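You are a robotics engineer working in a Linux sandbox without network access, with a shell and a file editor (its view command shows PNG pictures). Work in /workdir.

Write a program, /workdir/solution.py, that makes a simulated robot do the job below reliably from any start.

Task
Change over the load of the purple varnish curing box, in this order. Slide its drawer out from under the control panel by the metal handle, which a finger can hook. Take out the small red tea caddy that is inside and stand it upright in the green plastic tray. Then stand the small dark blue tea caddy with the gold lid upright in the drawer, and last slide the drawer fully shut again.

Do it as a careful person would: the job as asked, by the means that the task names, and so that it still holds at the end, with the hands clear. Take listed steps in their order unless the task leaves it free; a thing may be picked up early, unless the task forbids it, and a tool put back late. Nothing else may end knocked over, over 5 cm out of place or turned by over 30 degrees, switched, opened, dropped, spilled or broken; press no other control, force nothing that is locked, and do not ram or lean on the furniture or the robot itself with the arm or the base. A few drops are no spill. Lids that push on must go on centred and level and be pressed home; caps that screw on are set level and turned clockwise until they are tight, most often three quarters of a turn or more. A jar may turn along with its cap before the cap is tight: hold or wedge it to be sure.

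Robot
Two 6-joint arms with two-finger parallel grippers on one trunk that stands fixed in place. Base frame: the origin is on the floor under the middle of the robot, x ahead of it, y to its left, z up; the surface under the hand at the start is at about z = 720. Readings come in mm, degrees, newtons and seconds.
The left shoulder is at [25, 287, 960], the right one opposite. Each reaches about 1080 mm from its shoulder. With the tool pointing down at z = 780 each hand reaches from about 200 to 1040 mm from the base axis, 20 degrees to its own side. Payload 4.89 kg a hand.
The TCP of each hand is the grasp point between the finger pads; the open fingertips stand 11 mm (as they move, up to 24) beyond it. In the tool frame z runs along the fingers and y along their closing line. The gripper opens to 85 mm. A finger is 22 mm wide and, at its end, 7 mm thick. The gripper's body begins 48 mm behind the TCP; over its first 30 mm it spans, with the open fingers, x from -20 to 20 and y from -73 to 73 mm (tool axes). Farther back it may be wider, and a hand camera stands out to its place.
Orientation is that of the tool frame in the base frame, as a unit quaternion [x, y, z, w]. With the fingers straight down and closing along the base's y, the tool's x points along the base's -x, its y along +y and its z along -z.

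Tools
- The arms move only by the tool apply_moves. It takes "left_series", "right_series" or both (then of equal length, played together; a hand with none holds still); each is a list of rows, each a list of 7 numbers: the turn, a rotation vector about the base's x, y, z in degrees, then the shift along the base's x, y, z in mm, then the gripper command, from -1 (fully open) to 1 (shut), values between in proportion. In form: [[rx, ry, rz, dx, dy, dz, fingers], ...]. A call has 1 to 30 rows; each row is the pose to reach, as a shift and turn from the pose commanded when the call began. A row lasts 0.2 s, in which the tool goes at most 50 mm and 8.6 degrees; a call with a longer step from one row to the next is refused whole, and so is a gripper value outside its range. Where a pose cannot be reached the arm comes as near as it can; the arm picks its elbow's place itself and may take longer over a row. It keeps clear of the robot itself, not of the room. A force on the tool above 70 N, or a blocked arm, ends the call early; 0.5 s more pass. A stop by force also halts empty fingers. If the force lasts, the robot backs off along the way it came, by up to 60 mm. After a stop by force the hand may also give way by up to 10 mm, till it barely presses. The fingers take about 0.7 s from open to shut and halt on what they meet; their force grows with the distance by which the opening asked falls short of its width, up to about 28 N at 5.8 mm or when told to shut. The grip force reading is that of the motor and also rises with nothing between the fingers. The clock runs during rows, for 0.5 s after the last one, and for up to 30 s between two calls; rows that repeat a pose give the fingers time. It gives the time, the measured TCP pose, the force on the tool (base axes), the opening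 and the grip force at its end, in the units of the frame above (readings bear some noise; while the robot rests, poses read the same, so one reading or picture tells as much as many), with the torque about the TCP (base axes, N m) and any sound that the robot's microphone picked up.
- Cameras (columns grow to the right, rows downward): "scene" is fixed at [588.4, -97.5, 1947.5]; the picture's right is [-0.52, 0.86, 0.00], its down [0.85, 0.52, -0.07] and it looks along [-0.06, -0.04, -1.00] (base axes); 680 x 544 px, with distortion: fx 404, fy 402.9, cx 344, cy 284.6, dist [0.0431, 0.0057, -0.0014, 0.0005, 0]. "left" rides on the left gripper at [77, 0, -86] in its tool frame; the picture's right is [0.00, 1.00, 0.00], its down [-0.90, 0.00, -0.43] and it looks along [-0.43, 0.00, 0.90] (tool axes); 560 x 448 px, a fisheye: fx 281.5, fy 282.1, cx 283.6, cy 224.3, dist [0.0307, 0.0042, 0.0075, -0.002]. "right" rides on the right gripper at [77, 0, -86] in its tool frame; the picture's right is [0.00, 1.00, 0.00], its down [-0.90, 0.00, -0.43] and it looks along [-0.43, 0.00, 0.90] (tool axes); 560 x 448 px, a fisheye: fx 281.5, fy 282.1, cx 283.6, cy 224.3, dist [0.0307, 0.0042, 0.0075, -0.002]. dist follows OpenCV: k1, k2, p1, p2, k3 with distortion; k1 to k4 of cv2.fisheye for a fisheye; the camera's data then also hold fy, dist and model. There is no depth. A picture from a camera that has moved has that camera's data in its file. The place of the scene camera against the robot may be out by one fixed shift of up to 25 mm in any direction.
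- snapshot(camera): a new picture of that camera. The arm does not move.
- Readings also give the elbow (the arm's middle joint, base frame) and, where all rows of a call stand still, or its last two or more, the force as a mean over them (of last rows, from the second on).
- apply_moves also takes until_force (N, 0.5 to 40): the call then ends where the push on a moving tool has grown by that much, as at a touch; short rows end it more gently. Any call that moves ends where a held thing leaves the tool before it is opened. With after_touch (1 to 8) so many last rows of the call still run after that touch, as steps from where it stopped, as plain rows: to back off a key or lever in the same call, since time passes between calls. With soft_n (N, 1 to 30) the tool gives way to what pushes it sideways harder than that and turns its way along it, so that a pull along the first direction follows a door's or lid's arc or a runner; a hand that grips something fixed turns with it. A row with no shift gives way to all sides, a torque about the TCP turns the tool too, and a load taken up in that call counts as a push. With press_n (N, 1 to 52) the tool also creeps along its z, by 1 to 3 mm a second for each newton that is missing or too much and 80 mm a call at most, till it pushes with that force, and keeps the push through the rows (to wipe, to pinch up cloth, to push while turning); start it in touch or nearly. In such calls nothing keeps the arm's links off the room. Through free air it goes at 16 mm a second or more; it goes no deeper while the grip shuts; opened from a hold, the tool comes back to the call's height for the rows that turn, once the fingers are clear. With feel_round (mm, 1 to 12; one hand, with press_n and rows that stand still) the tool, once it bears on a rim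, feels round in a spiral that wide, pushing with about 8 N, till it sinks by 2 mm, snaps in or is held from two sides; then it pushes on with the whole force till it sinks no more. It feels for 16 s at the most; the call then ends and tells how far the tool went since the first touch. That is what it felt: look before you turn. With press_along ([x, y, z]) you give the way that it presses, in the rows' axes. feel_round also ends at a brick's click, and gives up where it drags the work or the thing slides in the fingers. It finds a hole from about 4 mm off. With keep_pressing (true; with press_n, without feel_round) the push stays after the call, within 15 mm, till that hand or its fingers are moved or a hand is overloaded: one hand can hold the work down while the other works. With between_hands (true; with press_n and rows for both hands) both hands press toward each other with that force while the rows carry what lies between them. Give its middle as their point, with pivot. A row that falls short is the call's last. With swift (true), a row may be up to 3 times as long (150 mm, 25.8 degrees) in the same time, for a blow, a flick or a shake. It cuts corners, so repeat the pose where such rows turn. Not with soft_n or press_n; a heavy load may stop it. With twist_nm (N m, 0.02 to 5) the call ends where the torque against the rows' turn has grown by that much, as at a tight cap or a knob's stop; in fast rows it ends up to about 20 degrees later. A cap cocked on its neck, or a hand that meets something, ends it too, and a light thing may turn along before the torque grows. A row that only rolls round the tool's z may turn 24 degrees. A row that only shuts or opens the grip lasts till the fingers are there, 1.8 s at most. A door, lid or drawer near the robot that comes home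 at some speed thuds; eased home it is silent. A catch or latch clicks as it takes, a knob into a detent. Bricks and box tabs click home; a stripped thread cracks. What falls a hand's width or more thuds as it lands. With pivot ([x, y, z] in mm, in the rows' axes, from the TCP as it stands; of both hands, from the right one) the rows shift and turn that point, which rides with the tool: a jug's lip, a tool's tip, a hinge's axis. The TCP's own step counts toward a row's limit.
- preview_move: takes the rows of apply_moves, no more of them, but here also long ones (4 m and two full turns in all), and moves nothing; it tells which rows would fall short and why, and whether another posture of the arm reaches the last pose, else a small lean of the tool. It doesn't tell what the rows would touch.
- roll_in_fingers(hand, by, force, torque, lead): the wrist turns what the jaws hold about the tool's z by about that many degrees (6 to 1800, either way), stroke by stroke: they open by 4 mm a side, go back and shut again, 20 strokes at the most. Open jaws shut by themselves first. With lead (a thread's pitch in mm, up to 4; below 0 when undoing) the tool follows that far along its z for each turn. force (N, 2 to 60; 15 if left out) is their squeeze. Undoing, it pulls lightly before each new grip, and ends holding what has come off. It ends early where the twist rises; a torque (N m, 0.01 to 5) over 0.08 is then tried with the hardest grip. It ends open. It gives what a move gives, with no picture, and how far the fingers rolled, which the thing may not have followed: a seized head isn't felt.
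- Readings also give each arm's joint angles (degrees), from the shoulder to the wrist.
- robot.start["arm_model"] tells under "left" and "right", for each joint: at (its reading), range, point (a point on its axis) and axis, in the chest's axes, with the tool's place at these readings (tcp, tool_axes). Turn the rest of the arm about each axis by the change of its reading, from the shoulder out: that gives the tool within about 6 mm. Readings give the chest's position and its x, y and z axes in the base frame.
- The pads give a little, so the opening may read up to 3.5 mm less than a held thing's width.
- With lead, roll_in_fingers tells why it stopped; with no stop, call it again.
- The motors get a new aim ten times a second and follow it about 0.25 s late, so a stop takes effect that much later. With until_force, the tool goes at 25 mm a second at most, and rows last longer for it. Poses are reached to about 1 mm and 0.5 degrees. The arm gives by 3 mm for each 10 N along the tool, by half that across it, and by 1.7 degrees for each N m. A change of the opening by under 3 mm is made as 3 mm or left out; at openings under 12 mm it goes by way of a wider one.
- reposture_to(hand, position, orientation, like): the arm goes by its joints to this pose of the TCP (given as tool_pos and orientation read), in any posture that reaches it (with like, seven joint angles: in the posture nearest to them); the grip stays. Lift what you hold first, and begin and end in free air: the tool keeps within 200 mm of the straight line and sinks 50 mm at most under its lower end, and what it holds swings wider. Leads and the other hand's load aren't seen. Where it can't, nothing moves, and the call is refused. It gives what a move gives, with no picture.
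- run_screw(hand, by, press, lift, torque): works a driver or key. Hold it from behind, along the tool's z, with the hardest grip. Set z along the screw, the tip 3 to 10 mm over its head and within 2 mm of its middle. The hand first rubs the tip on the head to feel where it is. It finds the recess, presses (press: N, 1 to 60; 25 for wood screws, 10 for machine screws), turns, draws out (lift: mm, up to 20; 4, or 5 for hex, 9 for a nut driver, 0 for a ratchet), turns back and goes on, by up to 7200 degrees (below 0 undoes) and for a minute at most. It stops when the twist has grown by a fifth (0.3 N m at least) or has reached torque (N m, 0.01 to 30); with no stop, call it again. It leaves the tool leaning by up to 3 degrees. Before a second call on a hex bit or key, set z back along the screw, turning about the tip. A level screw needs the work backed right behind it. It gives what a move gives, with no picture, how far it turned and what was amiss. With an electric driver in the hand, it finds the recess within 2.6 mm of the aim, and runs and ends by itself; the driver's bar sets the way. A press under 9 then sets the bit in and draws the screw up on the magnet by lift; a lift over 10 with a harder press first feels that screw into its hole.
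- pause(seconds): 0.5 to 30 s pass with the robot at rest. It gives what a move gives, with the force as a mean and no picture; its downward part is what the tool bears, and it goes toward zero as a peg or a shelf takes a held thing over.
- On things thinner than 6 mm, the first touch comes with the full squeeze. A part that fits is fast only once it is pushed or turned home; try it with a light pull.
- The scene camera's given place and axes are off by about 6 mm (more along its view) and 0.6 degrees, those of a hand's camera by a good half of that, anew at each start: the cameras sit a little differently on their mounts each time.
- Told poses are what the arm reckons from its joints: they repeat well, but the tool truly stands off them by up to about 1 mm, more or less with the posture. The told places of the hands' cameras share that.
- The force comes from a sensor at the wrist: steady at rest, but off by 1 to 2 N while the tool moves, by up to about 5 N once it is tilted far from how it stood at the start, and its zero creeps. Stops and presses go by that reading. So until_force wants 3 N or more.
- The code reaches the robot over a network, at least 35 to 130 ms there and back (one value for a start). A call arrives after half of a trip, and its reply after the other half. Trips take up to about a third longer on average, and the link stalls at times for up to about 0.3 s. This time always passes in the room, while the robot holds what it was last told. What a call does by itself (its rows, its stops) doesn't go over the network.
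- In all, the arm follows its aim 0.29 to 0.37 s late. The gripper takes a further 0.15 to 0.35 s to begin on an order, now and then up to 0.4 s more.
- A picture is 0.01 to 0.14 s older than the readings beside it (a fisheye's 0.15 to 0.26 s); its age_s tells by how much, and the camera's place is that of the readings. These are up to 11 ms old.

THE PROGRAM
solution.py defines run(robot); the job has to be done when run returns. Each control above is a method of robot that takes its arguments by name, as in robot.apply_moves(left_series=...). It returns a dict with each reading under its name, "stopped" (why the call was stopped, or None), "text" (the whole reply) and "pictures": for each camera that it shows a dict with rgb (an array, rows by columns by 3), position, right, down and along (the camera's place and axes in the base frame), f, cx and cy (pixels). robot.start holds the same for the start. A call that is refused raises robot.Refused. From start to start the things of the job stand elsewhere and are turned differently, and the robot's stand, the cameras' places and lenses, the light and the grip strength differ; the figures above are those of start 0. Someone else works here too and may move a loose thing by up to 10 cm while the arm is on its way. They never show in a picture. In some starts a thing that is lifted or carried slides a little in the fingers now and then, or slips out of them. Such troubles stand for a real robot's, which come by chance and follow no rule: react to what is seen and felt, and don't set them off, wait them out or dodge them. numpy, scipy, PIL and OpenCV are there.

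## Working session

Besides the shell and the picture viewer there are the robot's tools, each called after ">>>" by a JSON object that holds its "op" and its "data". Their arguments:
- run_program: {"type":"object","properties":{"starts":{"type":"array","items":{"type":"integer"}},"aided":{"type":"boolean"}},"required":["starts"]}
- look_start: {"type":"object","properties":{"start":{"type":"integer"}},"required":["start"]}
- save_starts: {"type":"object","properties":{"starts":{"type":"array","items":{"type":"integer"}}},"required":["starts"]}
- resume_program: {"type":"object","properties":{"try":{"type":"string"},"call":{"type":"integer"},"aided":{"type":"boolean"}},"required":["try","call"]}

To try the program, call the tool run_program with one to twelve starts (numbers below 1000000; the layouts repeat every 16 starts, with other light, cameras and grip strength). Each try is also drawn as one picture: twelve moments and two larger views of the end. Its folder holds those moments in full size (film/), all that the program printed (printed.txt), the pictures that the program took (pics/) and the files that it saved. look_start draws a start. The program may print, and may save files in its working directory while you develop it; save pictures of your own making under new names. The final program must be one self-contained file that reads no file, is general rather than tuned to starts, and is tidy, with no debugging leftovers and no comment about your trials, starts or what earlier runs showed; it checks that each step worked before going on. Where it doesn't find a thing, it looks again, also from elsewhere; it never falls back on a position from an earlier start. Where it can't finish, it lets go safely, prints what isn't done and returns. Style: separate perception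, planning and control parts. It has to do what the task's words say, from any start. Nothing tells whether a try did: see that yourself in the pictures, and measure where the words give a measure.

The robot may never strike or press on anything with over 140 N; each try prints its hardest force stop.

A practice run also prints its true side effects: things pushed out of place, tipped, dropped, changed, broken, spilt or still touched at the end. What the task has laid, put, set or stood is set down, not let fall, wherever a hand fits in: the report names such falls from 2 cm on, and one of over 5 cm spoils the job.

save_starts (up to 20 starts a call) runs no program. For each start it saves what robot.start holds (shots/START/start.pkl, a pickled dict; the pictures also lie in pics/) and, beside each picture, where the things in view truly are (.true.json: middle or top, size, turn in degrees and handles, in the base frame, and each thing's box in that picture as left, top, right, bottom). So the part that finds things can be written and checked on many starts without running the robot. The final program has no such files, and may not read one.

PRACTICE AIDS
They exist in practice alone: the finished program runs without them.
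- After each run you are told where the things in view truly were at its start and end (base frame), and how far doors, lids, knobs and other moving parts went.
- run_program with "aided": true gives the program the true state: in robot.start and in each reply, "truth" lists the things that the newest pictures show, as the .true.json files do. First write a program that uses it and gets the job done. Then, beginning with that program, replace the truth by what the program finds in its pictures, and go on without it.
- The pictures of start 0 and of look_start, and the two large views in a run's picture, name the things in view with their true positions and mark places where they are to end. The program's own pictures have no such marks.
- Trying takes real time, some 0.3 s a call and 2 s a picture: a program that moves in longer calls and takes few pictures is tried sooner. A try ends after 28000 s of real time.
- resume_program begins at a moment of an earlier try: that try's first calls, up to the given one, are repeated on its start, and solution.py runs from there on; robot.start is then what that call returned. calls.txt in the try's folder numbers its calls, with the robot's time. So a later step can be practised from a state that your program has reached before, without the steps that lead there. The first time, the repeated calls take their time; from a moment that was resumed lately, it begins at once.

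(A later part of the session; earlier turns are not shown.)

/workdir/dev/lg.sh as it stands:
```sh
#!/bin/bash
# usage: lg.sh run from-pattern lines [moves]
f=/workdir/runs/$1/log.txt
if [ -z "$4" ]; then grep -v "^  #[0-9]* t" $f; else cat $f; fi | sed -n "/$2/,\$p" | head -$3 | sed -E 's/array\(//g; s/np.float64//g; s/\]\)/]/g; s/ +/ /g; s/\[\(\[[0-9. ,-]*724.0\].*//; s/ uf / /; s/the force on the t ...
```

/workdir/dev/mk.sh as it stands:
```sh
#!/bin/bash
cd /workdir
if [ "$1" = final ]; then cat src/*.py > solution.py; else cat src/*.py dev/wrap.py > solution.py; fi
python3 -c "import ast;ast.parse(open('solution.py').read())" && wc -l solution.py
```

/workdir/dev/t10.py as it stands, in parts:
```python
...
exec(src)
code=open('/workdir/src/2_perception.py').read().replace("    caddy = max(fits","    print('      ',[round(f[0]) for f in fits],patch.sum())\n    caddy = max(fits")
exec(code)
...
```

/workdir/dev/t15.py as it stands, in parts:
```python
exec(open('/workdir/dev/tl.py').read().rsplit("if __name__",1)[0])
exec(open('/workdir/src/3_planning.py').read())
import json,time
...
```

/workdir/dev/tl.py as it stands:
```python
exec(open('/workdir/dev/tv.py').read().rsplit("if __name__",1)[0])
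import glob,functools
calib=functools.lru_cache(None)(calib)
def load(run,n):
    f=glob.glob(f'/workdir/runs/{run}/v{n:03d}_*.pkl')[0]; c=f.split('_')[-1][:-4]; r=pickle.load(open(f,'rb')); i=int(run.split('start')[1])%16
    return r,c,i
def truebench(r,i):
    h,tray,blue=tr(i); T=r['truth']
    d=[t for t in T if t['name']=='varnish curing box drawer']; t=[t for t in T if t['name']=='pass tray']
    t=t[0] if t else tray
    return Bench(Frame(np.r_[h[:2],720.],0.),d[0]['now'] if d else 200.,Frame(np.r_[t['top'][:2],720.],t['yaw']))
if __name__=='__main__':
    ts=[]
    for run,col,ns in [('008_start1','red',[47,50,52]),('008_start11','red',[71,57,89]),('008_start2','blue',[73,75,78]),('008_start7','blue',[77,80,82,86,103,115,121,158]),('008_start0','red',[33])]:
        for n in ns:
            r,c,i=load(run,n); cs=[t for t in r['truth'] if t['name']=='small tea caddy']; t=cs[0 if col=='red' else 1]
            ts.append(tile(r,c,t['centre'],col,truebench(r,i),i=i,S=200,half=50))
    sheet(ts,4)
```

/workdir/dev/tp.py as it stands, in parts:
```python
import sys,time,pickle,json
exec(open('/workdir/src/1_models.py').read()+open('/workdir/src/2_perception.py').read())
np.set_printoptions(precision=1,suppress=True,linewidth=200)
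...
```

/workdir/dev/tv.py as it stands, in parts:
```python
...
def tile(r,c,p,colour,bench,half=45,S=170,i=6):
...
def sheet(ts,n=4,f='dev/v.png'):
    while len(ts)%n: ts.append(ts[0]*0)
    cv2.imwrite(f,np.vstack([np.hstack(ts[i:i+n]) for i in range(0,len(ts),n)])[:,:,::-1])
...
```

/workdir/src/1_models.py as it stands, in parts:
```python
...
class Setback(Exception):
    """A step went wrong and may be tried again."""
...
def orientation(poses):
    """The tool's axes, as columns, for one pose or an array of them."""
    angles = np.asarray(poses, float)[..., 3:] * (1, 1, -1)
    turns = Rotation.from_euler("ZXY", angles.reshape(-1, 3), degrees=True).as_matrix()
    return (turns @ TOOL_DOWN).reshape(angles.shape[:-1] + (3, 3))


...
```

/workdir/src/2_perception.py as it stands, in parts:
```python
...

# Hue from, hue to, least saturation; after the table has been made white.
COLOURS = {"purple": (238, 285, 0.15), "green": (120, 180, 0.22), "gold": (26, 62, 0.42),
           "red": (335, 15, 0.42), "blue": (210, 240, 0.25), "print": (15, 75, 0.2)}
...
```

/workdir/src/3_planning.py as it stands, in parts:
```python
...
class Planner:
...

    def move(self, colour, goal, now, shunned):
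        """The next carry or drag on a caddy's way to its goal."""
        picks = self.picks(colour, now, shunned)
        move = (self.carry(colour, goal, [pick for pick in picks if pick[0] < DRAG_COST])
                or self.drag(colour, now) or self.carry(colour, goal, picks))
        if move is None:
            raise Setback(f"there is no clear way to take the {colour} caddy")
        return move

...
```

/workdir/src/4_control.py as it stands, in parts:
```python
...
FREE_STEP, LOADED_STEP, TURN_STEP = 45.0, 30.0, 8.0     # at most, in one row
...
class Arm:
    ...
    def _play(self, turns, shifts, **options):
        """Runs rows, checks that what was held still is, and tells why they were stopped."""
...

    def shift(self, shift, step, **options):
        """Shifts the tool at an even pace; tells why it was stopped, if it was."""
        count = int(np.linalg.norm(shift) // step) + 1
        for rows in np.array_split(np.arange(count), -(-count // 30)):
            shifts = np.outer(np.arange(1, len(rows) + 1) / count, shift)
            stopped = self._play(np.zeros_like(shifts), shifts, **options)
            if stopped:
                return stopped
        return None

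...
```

```bash
cd /workdir && W=230 dev/lg.sh 011_start9 "fake drop" 32 m; echo; W=230 dev/lg.sh 011_start10 "fake drop" 60
```

```text
Setback: fake drop.
 #48 t111.5 r n5 [ 0. -11.1 -0.1 -53. 0. 39.5 1. ] -> [645.2 -33.1 939.5 0.1 0.1 20.4] F [0.3, 0.0, -0.7] gap 0.0 []
 #49 t113.9 r n3 [ 0. 0. 0. 0. 0. 0. -1.] -> [645.2 -33.1 939.5 0.1 0.1 20.3] F [0.2, -0.3, -0.4] gap 85.1 []
 #50 snap right [([692.0, 11.0, 764.0], 0), ([768.0, -319.0, 738.0], 0)] 
 find_caddies [([702.9, 15.7, 738. ], [0., 0., 1.], 0.77, 1), ([1078.6, 718.1, 744. ], [0.9, 0.5, 0. ], 0.54, 1)]
 find_caddies [([702.9, 15.7, 738. ], [0., 0., 1.], 0.77, 1), ([1078.6, 718.1, 744. ], [0.9, 0.5, 0. ], 0.54, 1)]
 PLAN Carry(side='right', pick=[702.9, 15.7, 751. , 29.9, 0. , 0. ], opening=(80.0), goal='tray', height=18.0, place=[375.6, -27.5, 755. , 29.9, 0. , 0. ], release=(80.0)) room [41.4]
 #51 t124.3 r n12 [ -5.4 19.8 29.5 57.7 48.8 -39.5 -0.9] -> [703. 15.8 900.2 29.7 0. -0. ] F [0.0, -0.5, 0.2] gap 80.4 []
 #52 snap right [([692.0, 11.0, 764.0], 0), ([768.0, -319.0, 738.0], 0)] 
 find_caddies [([693.7, 12.7, 738. ], [0., 0., 1.], 0.65, 1)]
 PLAN Carry(side='right', pick=[702.9, 15.7, 751. , 29.9, 0. , 0. ], opening=(80.0), goal='tray', height=18.0, place=[375.6, -27.5, 755. , 29.9, 0. , 0. ], release=(80.0)) room [41.4]
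 #53 t131.4 r n3 [ 0. 0. 0.3 -0.1 -0.1 -0.2 -0.9] -> [703. 15.9 900.2 29.7 0. -0. ] F [0.0, -0.6, 0.3] gap 80.4 []
 #54 t136.4 r n21 [ 0. 0. 0. -0.1 -0.2 -104.2 -0.9] uf6.0 -> [702.8 15.6 795.8 29.7 0. -0. ] F [-0.2, -0.1, 0.4] gap 80.4 []
 #55 snap right [([692.0, 11.0, 764.0], 0), ([768.0, -319.0, 738.0], 0)] 
 find_caddies [([698.4, 14.7, 738. ], [0., 0., 1.], 0.63, 1)]
 #56 t138.3 r n3 [ 0. 0. 0.3 0.1 0.1 0.2 -0.9] -> [702.8 15.6 795.9 30.2 0. -0. ] F [-0.1, -0.2, 0.2] gap 80.4 []
 #57 t141.0 r n9 [ 0. 0. 0. 0.1 0.1 -44.9 -0.9] uf6.0 -> [703.2 15.7 758.1 30.2 0. -0. ] F [0.9, 0.3, 1.2] gap 80.4 stopped in row 9 (right hand): TOUCH
 #58 t143.7 r n3 [0. 0. 0. 0. 0. 0. 1.] -> [704.2 16.4 766.5 30.3 -0.1 0.2] F [-2.6, -1.0, 17.8] gap 46.5 []
 #59 t145.6 r n5 [ 0. 0. 0. 0. 0. 45. 1.] -> [703. 15.2 803.4 30.3 -0.1 -0. ] F [0.3, -0.3, -0.9] gap 46.5 []
 #60 t148.0 r n8 [ 0. 0. 0. 0. 0. 96.6 1. ] -> [703.1 15.4 899.6 30.3 -0.1 0.1] F [0.0, -0.3, -0.8] gap 46.5 []
 #61 t149.5 r n3 [ 0.1 0.1 -0.4 -0.2 0.3 0.4 1. ] -> [702.3 15.9 900.3 30.3 -0.1 0.1] F [0.3, -0.4, -0.7] gap 46.5 []
 #62 t154.6 r n21 [ 0. 0. 0. 0.6 -0.2 -104.3 1. ] uf5.0 -> [703.3 15.6 795.6 30.3 -0.1 0.1] F [-0.5, -0.5, -0.1] gap 46.5 []
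 #63 t157.0 r n8 [ 0. 0. 0. -0.4 0.1 -29.6 1. ] uf5.0 -> [703.3 15.7 767.1 30.3 -0.1 -0. ] F [-1.0, -1.2, 4.0] gap 46.5 []
 #64 t158.4 r n15 [ 0. 0. 0. -0.4 -0. -28.1 1. ] uf5.0 -> [703.3 15.8 767. 30.3 -0.1 -0. ] F [-0.1, -0.2, 2.0] gap 46.5 stopped in row 4 (right hand): TOUCH
 #65 t160.5 r n3 [ 0. 0. 0. 0. 0. 0. -0.9] -> [703.3 15.8 767.1 30.3 -0.1 0.1] F [0.0, -0.3, 0.6] gap 80.1 []
Setback: the right arm did not reach its aim.
 #66 t162.1 r n4 [ 0. 0. 0. 0. 0. 45. -0.9] -> [703.2 15.8 811.7 30.3 -0.1 0.1] F [0.0, 0.0, -0.9] gap 80.1 []
 #67 t164.2 r n6 [ 0. 0. 0. 0. 0. 88.3 -0.9] -> [703. 15.5 900.1 30.3 -0.1 0.1] F [-0.1, -0.3, -0.2] gap 80.1 []
 #68 t166.3 r n6 [ 10.1 -17.2 -0.2 -47.3 -27.2 39.2 -0.9] -> [655.4 -11.3 939.1 29.8 0.3 19.9] F [0.3, 0.5, -0.9] gap 80.1 []
 #69 t168.1 r n3 [ 0. 0. 0. 0. 0. 0. -1.] -> [655.5 -11.2 939.2 29.8 0.3 19.9] F [0.3, 0.1, -0.6] gap 85.1 []
 #70 snap right [([693.0, 9.0, 764.0], 0), ([768.0, -319.0, 738.0], 0)] 
 find_caddies [([701.5, 15.2, 738. ], [0., 0., 1.], 0.75, 1)]

Setback: fake drop.
 #49 snap left [([498.0, -57.0, 748.0], 90), ([646.0, -394.0, 738.0], 0)] 
 find_caddies [([1063.3, 799.3, 744. ], [-0.1, 1. , 0. ], 0.63, 1)]
 #53 snap left [([498.0, -57.0, 748.0], 90), ([646.0, -394.0, 738.0], 0)] 
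 find_caddies [([499.4, -54.8, 748. ], [-0.6, 0.8, 0. ], 0.92, 1)]
 find_caddies [([499.4, -54.8, 748. ], [-0.6, 0.8, 0. ], 0.92, 1)]
 PLAN Carry(side='left', pick=[493.8, -47.5, 757.2, -52.9, 0. , 45. ], opening=(80.0), goal='tray', height=18.0, place=[ 412.8, 18.1, 751.2, -105. , 0. , -45. ], release=(80.0)) room [6.4]
 #56 snap left [([498.0, -57.0, 748.0], 90), ([646.0, -394.0, 738.0], 0)] 
 find_caddies [([512. , -76.6, 748. ], [ 0.6, -0.8, 0. ], 0.53, 1)]
Setback: the red caddy is no longer where it was.
 #59 snap left [([498.0, -57.0, 748.0], 90), ([646.0, -394.0, 738.0], 0)] 
 find_caddies [([501.4, -63.8, 742. ], [-0., -0., -1.], 0.58, 1)]
 find_caddies [([501.4, -63.8, 742. ], [-0., -0., -1.], 0.58, 1)]
 #61 snap left [([498.0, -57.0, 748.0], 90), ([646.0, -394.0, 738.0], 0)] 
 find_caddies [([500. , -62.5, 742. ], [-0., -0., -1.], 0.58, 1)]
 #63 snap left [([498.0, -57.0, 748.0], 90), ([646.0, -394.0, 738.0], 0)] 
 find_caddies [([497.1, -61. , 748. ], [-0.6, 0.8, 0. ], 0.88, 1), ([ 671.6, -421.2, 744. ], [-0.8, 0.5, 0. ], 0.63, 0)]
 PLAN Drag(side='left', pick=[492.6, -63.1, 796.8, -60. , 0. , -4.5], shift=[ 0., 40., 0.], opening=0.0) room [0.1]
 #65 snap left [([498.0, -57.0, 748.0], 90), ([646.0, -394.0, 738.0], 0)] 
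 find_caddies [([496.6, -57.5, 748. ], [-0.6, 0.8, 0. ], 0.77, 1)]
 PLAN Carry(side='left', pick=[495.4, -55.9, 760.8, -52.4, 0. , 9. ], opening=(80.0), goal='table', height=(24.0), place=[417.3, 701.6, 756.8, -52.5, 0. , 9. ], release=(80.0)) room [2.2]
 #69 snap left [([498.0, -57.0, 748.0], 90), ([646.0, -394.0, 738.0], 0)] 
 find_caddies [([503.2, -65.4, 742. ], [-0., -0., -1.], 0.56, 1)]
Setback: the red caddy is no longer where it was.
 #73 snap left [([498.0, -57.0, 748.0], 90), ([646.0, -394.0, 738.0], 0)] 
 find_caddies [([503.1, -65.8, 742. ], [-0., -0., -1.], 0.57, 1)]
 find_caddies [([503.1, -65.8, 742. ], [-0., -0., -1.], 0.57, 1)]
 #75 snap left [([498.0, -57.0, 748.0], 90), ([646.0, -394.0, 738.0], 0)] 
 find_caddies [([499.2, -61.1, 742. ], [-0., -0., -1.], 0.59, 1)]
 #77 snap left [([498.0, -57.0, 748.0], 90), ([646.0, -394.0, 738.0], 0)] 
 find_caddies [([497.3, -60.7, 748. ], [-0.6, 0.8, 0. ], 0.87, 1), ([ 668.6, -421.7, 744. ], [-0.6, 0.8, 0. ], 0.67, 0)]
 PLAN Drag(side='left', pick=[492.8, -62.8, 796.8, -60. , 0. , -4.5], shift=[ 0., 40., 0.], opening=0.0) room [0.2]
 #79 snap left [([498.0, -57.0, 748.0], 90), ([646.0, -394.0, 738.0], 0)] 
 find_caddies [([496.1, -57.4, 748. ], [-0.6, 0.8, 0. ], 0.78, 1)]
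 PLAN Carry(side='left', pick=[490.5, -50.1, 757.2, -52.9, 0. , 45. ], opening=(80.0), goal='tray', height=18.0, place=[ 412.8, 18.1, 751.2, -105. , 0. , -45. ], release=(80.0)) room [6.3]
 #82 snap left [([498.0, -57.0, 748.0], 90), ([646.0, -394.0, 738.0], 0)] 
 find_caddies [([509.3, -74.7, 748. ], [ 0.6, -0.8, 0. ], 0.53, 1)]
Setback: the red caddy is no longer where it was.
 #85 snap left [([498.0, -57.0, 748.0], 90), ([646.0, -394.0, 738.0], 0)] 
 find_caddies [([500.6, -63. , 742. ], [-0., -0., -1.], 0.57, 1)]
 find_caddies [([500.6, -63. , 742. ], [-0., -0., -1.], 0.57, 1)]
 #87 snap left [([498.0, -57.0, 748.0], 90), ([646.0, -394.0, 738.0], 0)] 
 find_caddies [([500. , -61.6, 742. ], [-0., -0., -1.], 0.58, 1)]
 #89 snap left [([498.0, -57.0, 748.0], 90), ([646.0, -394.0, 738.0], 0)] 
 find_caddies [([497.3, -60.5, 748. ], [-0.6, 0.8, 0. ], 0.88, 1), ([ 672.1, -420.8, 744. ], [-0.8, 0.6, 0. ], 0.65, 0)]
 PLAN Drag(side='left', pick=[492.8, -62.7, 796.8, -60. , 0. , -4.5], shift=[ 0., 40., 0.], opening=0.0) room [0.3]
 #91 snap left [([498.0, -57.0, 748.0], 90), ([646.0, -394.0, 738.0], 0)] 
 find_caddies [([496.6, -57.9, 748. ], [-0.5, 0.8, 0. ], 0.78, 1)]
 PLAN Drag(side='left', pick=[497.1, -58.7, 796.8, -60. , 0. , -4.5], shift=[-20. , 34.6, 0. ], opening=0.0) room [0.9]
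 #99 snap left [([480.0, -21.0, 747.0], 90), ([646.0, -394.0, 738.0], 0)] 
 find_caddies [([481.6, -26.3, 742. ], [-0., -0., -1.], 0.65, 1)]
 find_caddies [([481.6, -26.3, 742. ], [-0., -0., -1.], 0.65, 1)]
 #101 snap left [([480.0, -21.0, 747.0], 90), ([646.0, -394.0, 738.0], 0)] 
 find_caddies [([487.6, -31.2, 742. ], [-0., -0., -1.], 0.56, 1)]
 #103 snap left [([480.0, -21.0, 747.0], 90), ([646.0, -394.0, 738.0], 0)] 
 find_caddies [([478.6, -25.3, 748. ], [-0.6, 0.8, 0. ], 0.89, 1)]
 PLAN Carry(side='left', pick=[472.9, -18.1, 757.2, 128.6, 0. , -45. ], opening=(80.0), goal='tray', height=18.0, place=[463. , 27.8, 751.2, 37.5, 0. , 45. ], release=(80.0)) room [23.]
 #106 snap left [([480.0, -21.0, 747.0], 90), ([646.0, -394.0, 738.0], 0)] 
 find_caddies [([481.9, -21.6, 748. ], [-0.6, 0.8, 0. ], 0.89, 1)]
 PLAN Carry(side='left', pick=[476. , -14.5, 757.2, 130.1, 0. , -45. ], opening=(80.0), goal='tray', height=18.0, place=[463. , 27.8, 751.2, 37.5, 0. , 45. ], release=(80.0)) room [21.9]
```

```bash
cd /workdir && cat dev/tl2.py; python3 dev/tl2.py 011_start10:49:red:0 011_start10:53:red:0 011_start10:56:red:0 011_start10:59:red:0 011_start10:61:red:0 011_start10:63:red:0 011_start10:65:red:0 011_start10:69:red:0 011_start10:99:red:0 011_start10:101:red:0 011_start9:50:red:0 011_start9:52:red:0
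```

```text
exec(open('/workdir/dev/tl.py').read().rsplit("if __name__",1)[0])
ts=[]
for a in sys.argv[1:]:
    run,n,col,k=a.split(':'); r,c,i=load(run,int(n)); cs=[t for t in r['truth'] if t['name']=='small tea caddy']
    ts.append(tile(r,c,cs[int(k)]['centre'],col,truebench(r,i),i=i,S=200,half=50))
sheet(ts,4)
```

View /workdir/dev/v.png

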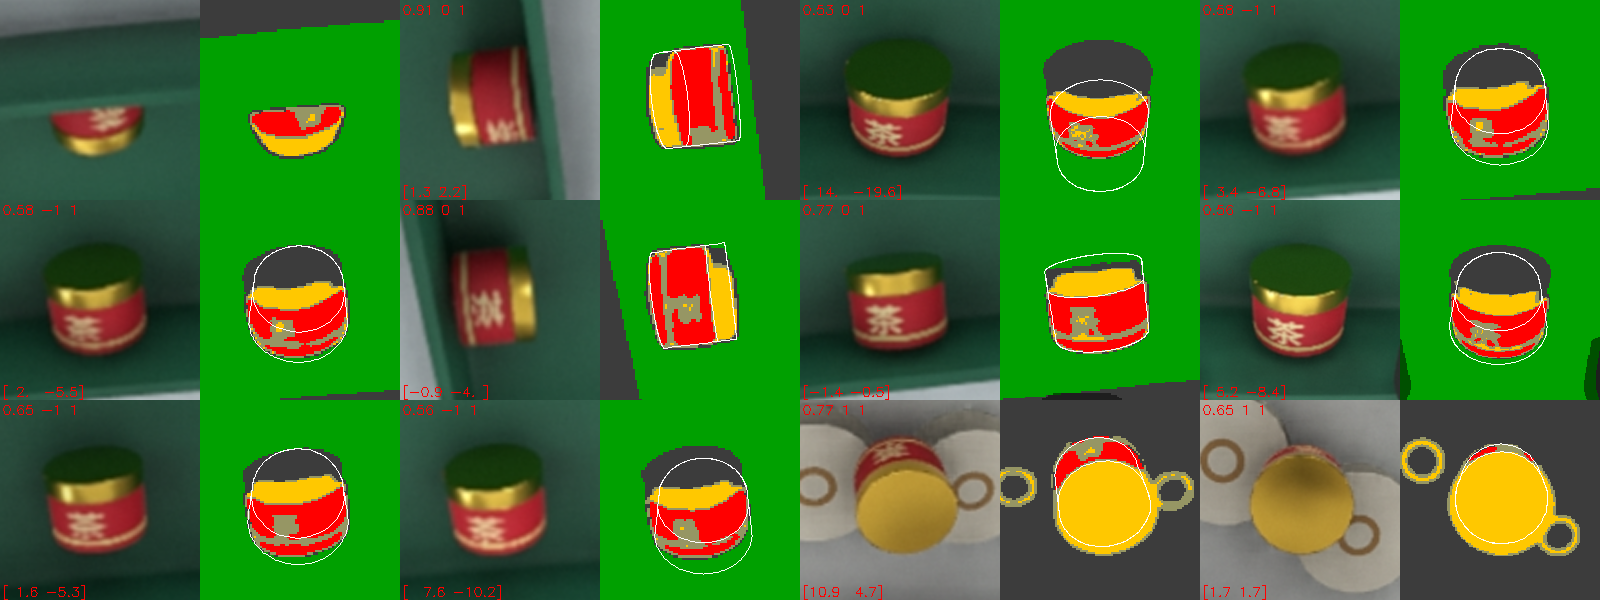

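```bash
cd /workdir && W=200 dev/lg.sh 011_start3 "fake drop" 30; W=200 dev/lg.sh 011_start13 "fake drop" 14;  W=200 dev/lg.sh 011_start14 "fake drop" 14; cat dev/te.py
```

```text
Setback: fake drop.
 #77 snap right [([303.0, -68.0, 742.0], 0), ([862.0, -232.0, 738.0], 180)] 
 find_caddies [([ 861.4, -230.3, 738. ], [-0., -0., -1.], 0.71, 1), ([493.5, 694.3, 744. ], [0.2, 1. , 0. ], 0.69, 1)]
 find_caddies [([ 861.4, -230.3, 738. ], [-0., -0., -1.], 0.71, 1), ([493.5, 694.3, 744. ], [0.2, 1. , 0. ], 0.69, 1)]
 PLAN Carry(side='right', pick=[ 856.8, -238.3, 747.2, 60.1, 0. , 45. ], opening=(80.0), goal='table', height=24.0, place=[ 520.3, -692. , 753.2, 60.1, 0. , -45. ], release=(80.0)) room [44.]
 #79 snap right [([303.0, -68.0, 742.0], 0), ([862.0, -232.0, 738.0], 180)] 
 find_caddies [([ 860.8, -229.9, 738. ], [-0., -0., -1.], 0.89, 1), ([852.7, 754.8, 744. ], [0.6, 0.8, 0. ], 0.78, 1)]
 PLAN Carry(side='right', pick=[ 856.3, -237.8, 747.2, 60.1, 0. , 45. ], opening=(80.0), goal='table', height=24.0, place=[ 520.3, -692. , 753.2, 60.1, 0. , -45. ], release=(80.0)) room [44.]
 #82 snap right [([303.0, -68.0, 742.0], 0), ([862.0, -232.0, 738.0], 180)] 
 find_caddies [([ 861.1, -230.8, 738. ], [-0., -0., -1.], 0.91, 1)]
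 #98 snap right [([303.0, -68.0, 742.0], 0), ([524.0, -707.0, 744.0], 90)] 
 find_caddies [([ 523.8, -706.3, 744. ], [-0.4, -0.9, 0. ], 0.79, 1)]
 find_caddies [([ 523.8, -706.3, 744. ], [-0.4, -0.9, 0. ], 0.79, 1)]
 PLAN Carry(side='right', pick=[ 519.7, -714.5, 753.2, 63.4, 0. , 45. ], opening=(80.0), goal='drawer', height=18.0, place=[907.3, 9.8, 779.2, 135.1, 0. , -45. ], release=(80.0)) room [44.]
 #100 snap right [([303.0, -68.0, 742.0], 0), ([524.0, -707.0, 744.0], 90)] 
 find_caddies [([ 523.2, -706.7, 744. ], [-0.5, -0.9, 0. ], 0.82, 1)]
 PLAN Carry(side='right', pick=[ 518.9, -714.8, 753.2, 61.5, 0. , 45. ], opening=(80.0), goal='drawer', height=18.0, place=[907.3, 9.8, 779.2, 135.1, 0. , -45. ], release=(80.0)) room [44.]
 #103 snap right [([303.0, -68.0, 742.0], 0), ([524.0, -707.0, 744.0], 90)] 
 find_caddies [([ 522.9, -707.6, 744. ], [-0.4, -0.9, 0. ], 0.89, 1), ([986.5, 816.5, 744. ], [0.8, 0.5, 0. ], 0.52, 1)]
 #121 snap left [([303.0, -68.0, 742.0], 0), ([915.0, 2.0, 770.0], 0)] 
 find_caddies [([911.6, 2.6, 770. ], [0., 0., 1.], 0.87, 1)]
 find_caddies [([911.6, 2.6, 770. ], [0., 0., 1.], 0.87, 1)]
Done: standing the blue caddy in the drawer.
 #124 snap left [([303.0, -68.0, 742.0], 0), ([915.0, 2.0, 770.0], 0)] 
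 find_bar Frame(origin=[735.3, 3.3, 720. ], yaw=0.11459140623778595)
 #146 snap left [([303.0, -68.0, 742.0], 0), ([1115.0, 2.0, 770.0], 0)] 
 find_bar Frame(origin=[934.9, 3.6, 720. ], yaw=-0.05718139769527567)
Done: shutting the drawer.
real time 615 s
Setback: fake drop.
 #49 snap left [([695.0, -33.0, 738.0], 180), ([687.0, -344.0, 738.0], 0)] 
 find_caddies [([690.3, -33.9, 738. ], [-0., -0., -1.], 0.82, 1)]
 find_caddies [([690.3, -33.9, 738. ], [-0., -0., -1.], 0.82, 1)]
 PLAN Carry(side='right', pick=[693.9, -42.4, 747.2, -67.5, 0. , -45. ], opening=(80.0), goal='table', height=24.0, place=[ 512.2, -691.5, 753.2, -67.5, 0. , 45. ], release=(80.0)) room [29.2]
 #53 snap right [([695.0, -33.0, 738.0], 180), ([687.0, -344.0, 738.0], 0)] 
 find_caddies [([693.5, -32.9, 738. ], [-0., -0., -1.], 0.79, 1), ([1017.5, 738.1, 744. ], [-0., 1., 0.], 0.67, 1)]
 PLAN Carry(side='right', pick=[697. , -41.4, 747.2, -67.5, 0. , -45. ], opening=(80.0), goal='table', height=24.0, place=[ 512.2, -691.5, 753.2, -67.5, 0. , 45. ], release=(80.0)) room [26.8]
 #56 snap right [([695.0, -33.0, 738.0], 180), ([687.0, -344.0, 738.0], 0)] 
 find_caddies [([694.4, -32.8, 738. ], [-0., -0., -1.], 0.81, 1)]
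Setback: what the right hand held slipped from its fingers.
 #69 snap right [([546.0, -792.0, 738.0], 180), ([687.0, -344.0, 738.0], 0)] 
 find_caddies [([ 543.8, -791.6, 738. ], [-0., -0., -1.], 0.86, 1)]
 find_caddies [([ 543.8, -791.6, 738. ], [-0., -0., -1.], 0.86, 1)]
Setback: fake drop.
 #77 snap right [([414.0, 79.0, 742.0], 0), ([806.0, -257.0, 738.0], 180)] 
 find_caddies [([ 806.8, -257.3, 738. ], [-0., -0., -1.], 0.87, 1)]
 find_caddies [([ 806.8, -257.3, 738. ], [-0., -0., -1.], 0.87, 1)]
 PLAN Carry(side='right', pick=[ 802.2, -265.3, 747.2, 59.9, 0. , 45. ], opening=(80.0), goal='table', height=24.0, place=[ 520.3, -692. , 753.2, 59.9, 0. , -45. ], release=(80.0)) room [44.]
 #79 snap right [([414.0, 79.0, 742.0], 0), ([806.0, -257.0, 738.0], 180)] 
 find_caddies [([ 805.8, -258.4, 738. ], [-0., -0., -1.], 0.89, 1)]
 PLAN Carry(side='right', pick=[ 801.2, -266.4, 747.2, 59.9, 0. , 45. ], opening=(80.0), goal='table', height=24.0, place=[ 520.3, -692. , 753.2, 59.9, 0. , -45. ], release=(80.0)) room [44.]
 #82 snap right [([414.0, 79.0, 742.0], 0), ([806.0, -257.0, 738.0], 180)] 
 find_caddies [([ 806. , -257.4, 738. ], [-0., -0., -1.], 0.91, 1), ([509.9, 650. , 744. ], [-0., 1., 0.], 0.51, 1)]
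 #98 snap right [([414.0, 79.0, 742.0], 0), ([517.0, -701.0, 743.0], 90)] 
 find_caddies [([ 516.3, -703. , 744. ], [-0.5, -0.9, 0. ], 0.81, 1)]
 find_caddies [([ 516.3, -703. , 744. ], [-0.5, -0.9, 0. ], 0.81, 1)]
 PLAN Carry(side='right', pick=[ 511.5, -710.8, 753.2, 58.7, 0. , 45. ], opening=(80.0), goal='drawer', height=18.0, place=[888.1, 93.6, 779.2, -97.6, 0. , -45. ], release=(80.0)) room [44.]
exec(open('/workdir/dev/tl.py').read().rsplit("if __name__",1)[0])
from multiprocessing import Pool
def one(f):
    run=f.split('/')[-2]; n=int(f.split('/')[-1][1:4]); r,c,i=load(run,n)
    if 'truth' not in r: return []
    try: B=truebench(r,i)
    except Exception: return []
    v=mkview(r,c,calib(i,c)); cs=[t for t in r['truth'] if t['name']=='small tea caddy']; out=[]
    found=[k for col in ('red','blue') for k in find_caddies(v,col,B)]
    for t in cs:
        p=np.array(t['centre'])
        if p[2]>780: continue
        near=sorted([k for k in found if apart(k.centre,p)<35],key=lambda k:-k.fit)
        ax=UP if t['tilt']<45 else -UP if t['tilt']>135 else heading(0)
        vis=v.toward(p,B,np.zeros_like(v.blind)).share_shown(Caddy(p,ax).points())
        k=near[0] if near else None
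        out.append(('T',run,n,c,t['tilt'],vis,np.linalg.norm(v.position-p),k.fit if k else 0,apart(k.centre,p) if k else 0,abs(k.axis[2]-ax[2])<.5 if k else False))
    for k in found:
        if all(apart(k.centre,t['centre'])>35 for t in cs): out.append(('F',run,n,c,k.centre,k.axis[2],np.linalg.norm(v.position-k.centre),k.fit,k.colour_seen))
    return out
if __name__=='__main__':
    fs=sorted(f for pat in sys.argv[1:] for f in glob.glob(f'/workdir/runs/{pat}/v*.pkl'))
    with Pool(2) as p: R=[x for o in p.map(one,fs) for x in o]
    pickle.dump(R,open('/tmp/R.pkl','wb'))
    T=[x for x in R if x[0]=='T' and x[6]<420]
    for tilt in (0,90,180):
        a=np.array([x[5:] for x in T if abs(x[4]-tilt)<45 and x[5]>.8],float)
        if len(a): print(tilt,len(a),'fit pct',np.percentile(a[:,2],[0,5,25,50])*100,'err',np.percentile(a[:,3],[50,95,100]),'pose ok',a[:,4].mean())
    for x in T:
        if (x[5]>.5 and x[7]<.8) or (x[7]>.7 and (x[8]>5 or not x[9])): print(x[1:5],np.array(x[5:],float)*[100,1,100,1,1])
    print('far'); a=np.array([x[5:] for x in R if x[0]=='T' and x[3]=='scene' and x[5]>.8],float); print(np.sort(a[:,2])*100)
    for x in R:
        if x[0]=='F' and x[7]>.68: print(x[1:6],round(x[6]),round(x[7],2),x[8])
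```

```bash
cd /workdir && python3 - <<'EOF'
def sub(f, a, b):
    s=open(f).read(); assert s.count(a)==1,(f,a,s.count(a)); open(f,'w').write(s.replace(a,b))
M,P,L,C,J=['src/%s.py'%n for n in ('1_models','2_perception','3_planning','4_control','5_job')]
sub(P,'''# Hue from, hue to, least saturation; after the table has been made white.
''','''# Hue from, hue to, least saturation; after the table has been made white. Gold reaches
# into olive, as the lids mirror the green tray.
''')
sub(P,'"gold": (26, 62, 0.42)','"gold": (26, 118, 0.42)')
s=open(C).read(); i=s.index('    def move(self'); j=s.index('    def shift(self')
open(C,'w').write(s[:i]+'''    def _glide(self, goal):
        start, way = self.pose, goal - self.pose
        step = LOADED_STEP if self.held else FREE_STEP
        rows = np.pi / 2 * max(np.linalg.norm(way[:3]) / step, np.abs(way[3:]).sum() / TURN_STEP)
        calls = int(rows // 24) + 1
        eased = (1 - np.cos(np.linspace(0, np.pi, int(rows / calls) + 4)[1:])) / 2
        for call in range(calls):
            poses = start + np.outer((call + eased) / calls, way)
            turns = Rotation.from_matrix(orientation(poses) @ orientation(self.pose).T)
            stopped = self._play(turns.as_rotvec(degrees=True), poses[:, :3] - self.pose[:3])
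            if stopped:
                raise Setback(f"the {self.side} arm was {stopped}")

    def move(self, goal):
        """Goes straight to a pose through free air, easing in and out. An arm that set
        out under a load springs back on the way, which a second go makes up for."""
        for _ in range(2):
            self._glide(goal)
            if np.abs(goal - self.pose).max() < 6:
                return
        raise Setback(f"the {self.side} arm did not reach its aim")

'''+s[j:])
EOF
dev/mk.sh final; (python3 dev/te.py '011*' > /tmp/te_new.txt 2>&1; head -70 /tmp/te_new.txt)
```

```text
1619 solution.py
0 149 fit pct [53.3 57.9 81.5 88.2] err [ 2.3 10.4 11.9] pose ok 1.0
90 42 fit pct [78.7 81.3 86.7 90.4] err [2.3 3.7 4.3] pose ok 1.0
180 12 fit pct [70.7 75.2 81.9 87.4] err [1.5 3.5 4.7] pose ok 1.0
('011_start0', 107, 'right', 0) [100.  384.   79.3   2.3   1. ]
('011_start12', 49, 'left', 0) [100.  299.9  79.6   2.3   1. ]
('011_start13', 49, 'left', 0) [ 75.9 387.7  70.4   3.5   1. ]
('011_start13', 53, 'right', 180) [100.  283.7  78.9   1.5   1. ]
('011_start13', 119, 'right', 0) [100.  388.7  79.8   2.7   1. ]
('011_start2', 32, 'left', 0) [100.  340.9  89.2   5.3   1. ]
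('011_start3', 77, 'right', 180) [100.  276.7  70.7   1.8   1. ]
('011_start3', 98, 'right', 90) [100.  296.1  78.7   0.8   1. ]
('011_start8', 6, 'left', 0) [ 73.9 405.4   0.    0.    0. ]
('011_start9', 50, 'right', 0) [100.  272.6  77.4  11.9   1. ]
('011_start9', 52, 'right', 0) [100.  226.5  64.7   2.4   1. ]
('011_start9', 52, 'right', 0) [ 54.8 406.5  52.    1.8   1. ]
('011_start9', 55, 'right', 0) [100.  129.2  62.9   7.4   1. ]
('011_start9', 70, 'right', 0) [100.  266.5  75.1  10.6   1. ]
('011_start9', 70, 'right', 0) [ 63.4 412.2  61.9   3.    1. ]
('011_start9', 72, 'right', 0) [100.  226.   56.6   2.5   1. ]
('011_start9', 72, 'right', 0) [ 56.2 405.5  54.    3.    1. ]
('011_start9', 75, 'right', 0) [100.  130.5  54.1   7.8   1. ]
('011_start9', 90, 'right', 0) [100.  267.1  75.5  10.8   1. ]
('011_start9', 90, 'right', 0) [ 68.1 412.5  65.9   3.4   1. ]
('011_start9', 92, 'right', 0) [100.  222.3  58.3   4.1   1. ]
('011_start9', 95, 'right', 0) [100.  128.8  53.9  10.7   1. ]
('011_start9', 109, 'right', 0) [100.  266.8  77.6  10.1   1. ]
('011_start9', 109, 'right', 0) [ 65.5 412.1  62.9   3.4   1. ]
('011_start9', 111, 'right', 0) [100.  223.4  56.9   3.6   1. ]
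('011_start9', 114, 'right', 0) [100.  129.   53.3  10.5   1. ]
('011_start9', 129, 'right', 0) [100.  267.8  70.7  10.4   1. ]
('011_start9', 131, 'right', 0) [100.  226.8  60.1   2.1   1. ]
('011_start9', 131, 'right', 0) [ 59.6 399.4  57.9   2.4   1. ]
('011_start9', 134, 'right', 0) [100.  130.7  57.4   7.7   1. ]
('011_start9', 149, 'right', 0) [100.  268.2  70.    9.7   1. ]
('011_start9', 149, 'right', 0) [ 65.  414.   62.9   3.3   1. ]
('011_start9', 151, 'right', 0) [100.  226.3  58.8   1.8   1. ]
('011_start9', 154, 'right', 0) [100.  131.5  57.3   7.8   1. ]
('011_start9', 169, 'right', 0) [100.  267.6  71.3  10.    1. ]
('011_start9', 171, 'right', 0) [100.  226.4  59.    1.9   1. ]
('011_start9', 174, 'right', 0) [100.  130.4  57.7   7.2   1. ]
('011_start9', 188, 'right', 0) [100.  267.3  77.7  10.6   1. ]
('011_start9', 190, 'right', 0) [100.  226.4  61.8   2.3   1. ]
('011_start9', 193, 'right', 0) [100.  130.   58.3   8.2   1. ]
('011_start9', 208, 'right', 0) [100.  267.4  72.6  10.4   1. ]
('011_start9', 210, 'right', 0) [100.  226.6  62.6   2.6   1. ]
('011_start9', 213, 'right', 0) [100.  130.5  59.    7.8   1. ]
('011_start9', 228, 'right', 0) [100.  268.5  75.8  10.4   1. ]
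far
[ 0.  69.1 69.1 70.2 70.4 70.5 70.5 72.8 73.6 75.2 75.3 75.5 76.3 77.3 77.3 77.3 77.8 78.1 78.1 78.3 79.1 79.6 79.7 80.1 80.3 81.  81.6 81.7 82.9 83.  83.7 84.2 85.2]
('011_start0', 167, 'right', array([1006.6,  699. ,  744. ]), np.float64(0.0)) 844 0.72 True
('011_start10', 28, 'left', array([987.7, 275.4, 744. ]), np.float64(0.0)) 463 0.73 False
('011_start10', 28, 'left', array([987.7, 275.4, 744. ]), np.float64(0.0)) 463 0.73 False
('011_start10', 155, 'right', array([1010.5,  704.8,  744. ]), np.float64(0.0)) 908 0.73 True
('011_start10', 160, 'left', array([984.1, 275.3, 744. ]), np.float64(0.0)) 459 0.75 False
('011_start10', 160, 'left', array([984.1, 275.3, 744. ]), np.float64(0.0)) 459 0.75 False
('011_start12', 57, 'left', array([919.2, 285.6, 744. ]), np.float64(0.0)) 486 0.72 False
('011_start12', 61, 'left', array([919.9, 285. , 744. ]), np.float64(0.0)) 485 0.7 False
('011_start3', 77, 'right', array([493.6, 693.7, 744. ]), np.float64(0.0)) 1049 0.69 True
('011_start3', 79, 'right', array([852.7, 754.8, 744. ]), np.float64(0.0)) 1106 0.78 True
('011_start5', 80, 'right', array([939.8, 722.6, 744. ]), np.float64(0.0)) 834 0.7 True
('011_start6', 93, 'right', array([960. , 689.4, 744. ]), np.float64(0.0)) 841 0.7 True
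```

```bash
cd /workdir && cat > dev/t16.py <<'EOF'
exec(open('/workdir/dev/tl.py').read().rsplit("if __name__",1)[0])
ts=[]
for run,n,p,col in [('011_start3',79,(852.7,754.8,744),'blue'),('011_start3',77,(493.6,693.7,744),'blue'),('011_start0',167,(1006,699,744),'blue'),('011_start10',28,(987,275,744),'red'),('011_start12',57,(919,285,744),'red'),('011_start5',80,(939,722,744),'blue')]:
    r,c,i=load(run,n); ts.append(tile(r,c,np.array(p,float),col,truebench(r,i),i=i,S=250,half=160))
sheet(ts,3)
r,c,i=load('011_start3',int(sorted(glob.glob('/workdir/runs/011_start3/v*_scene.pkl'))[-1].split('/v')[1][:3])); a=cv2.imread('dev/v.png'); b=cv2.resize(r['pictures']['scene']['rgb'][:,:,::-1],None,fx=1500/680,fy=1500/680)[:1100]
cv2.imwrite('dev/v.png',np.vstack([a,b]))
EOF
python3 dev/t16.py
```

```text
(no output)
```

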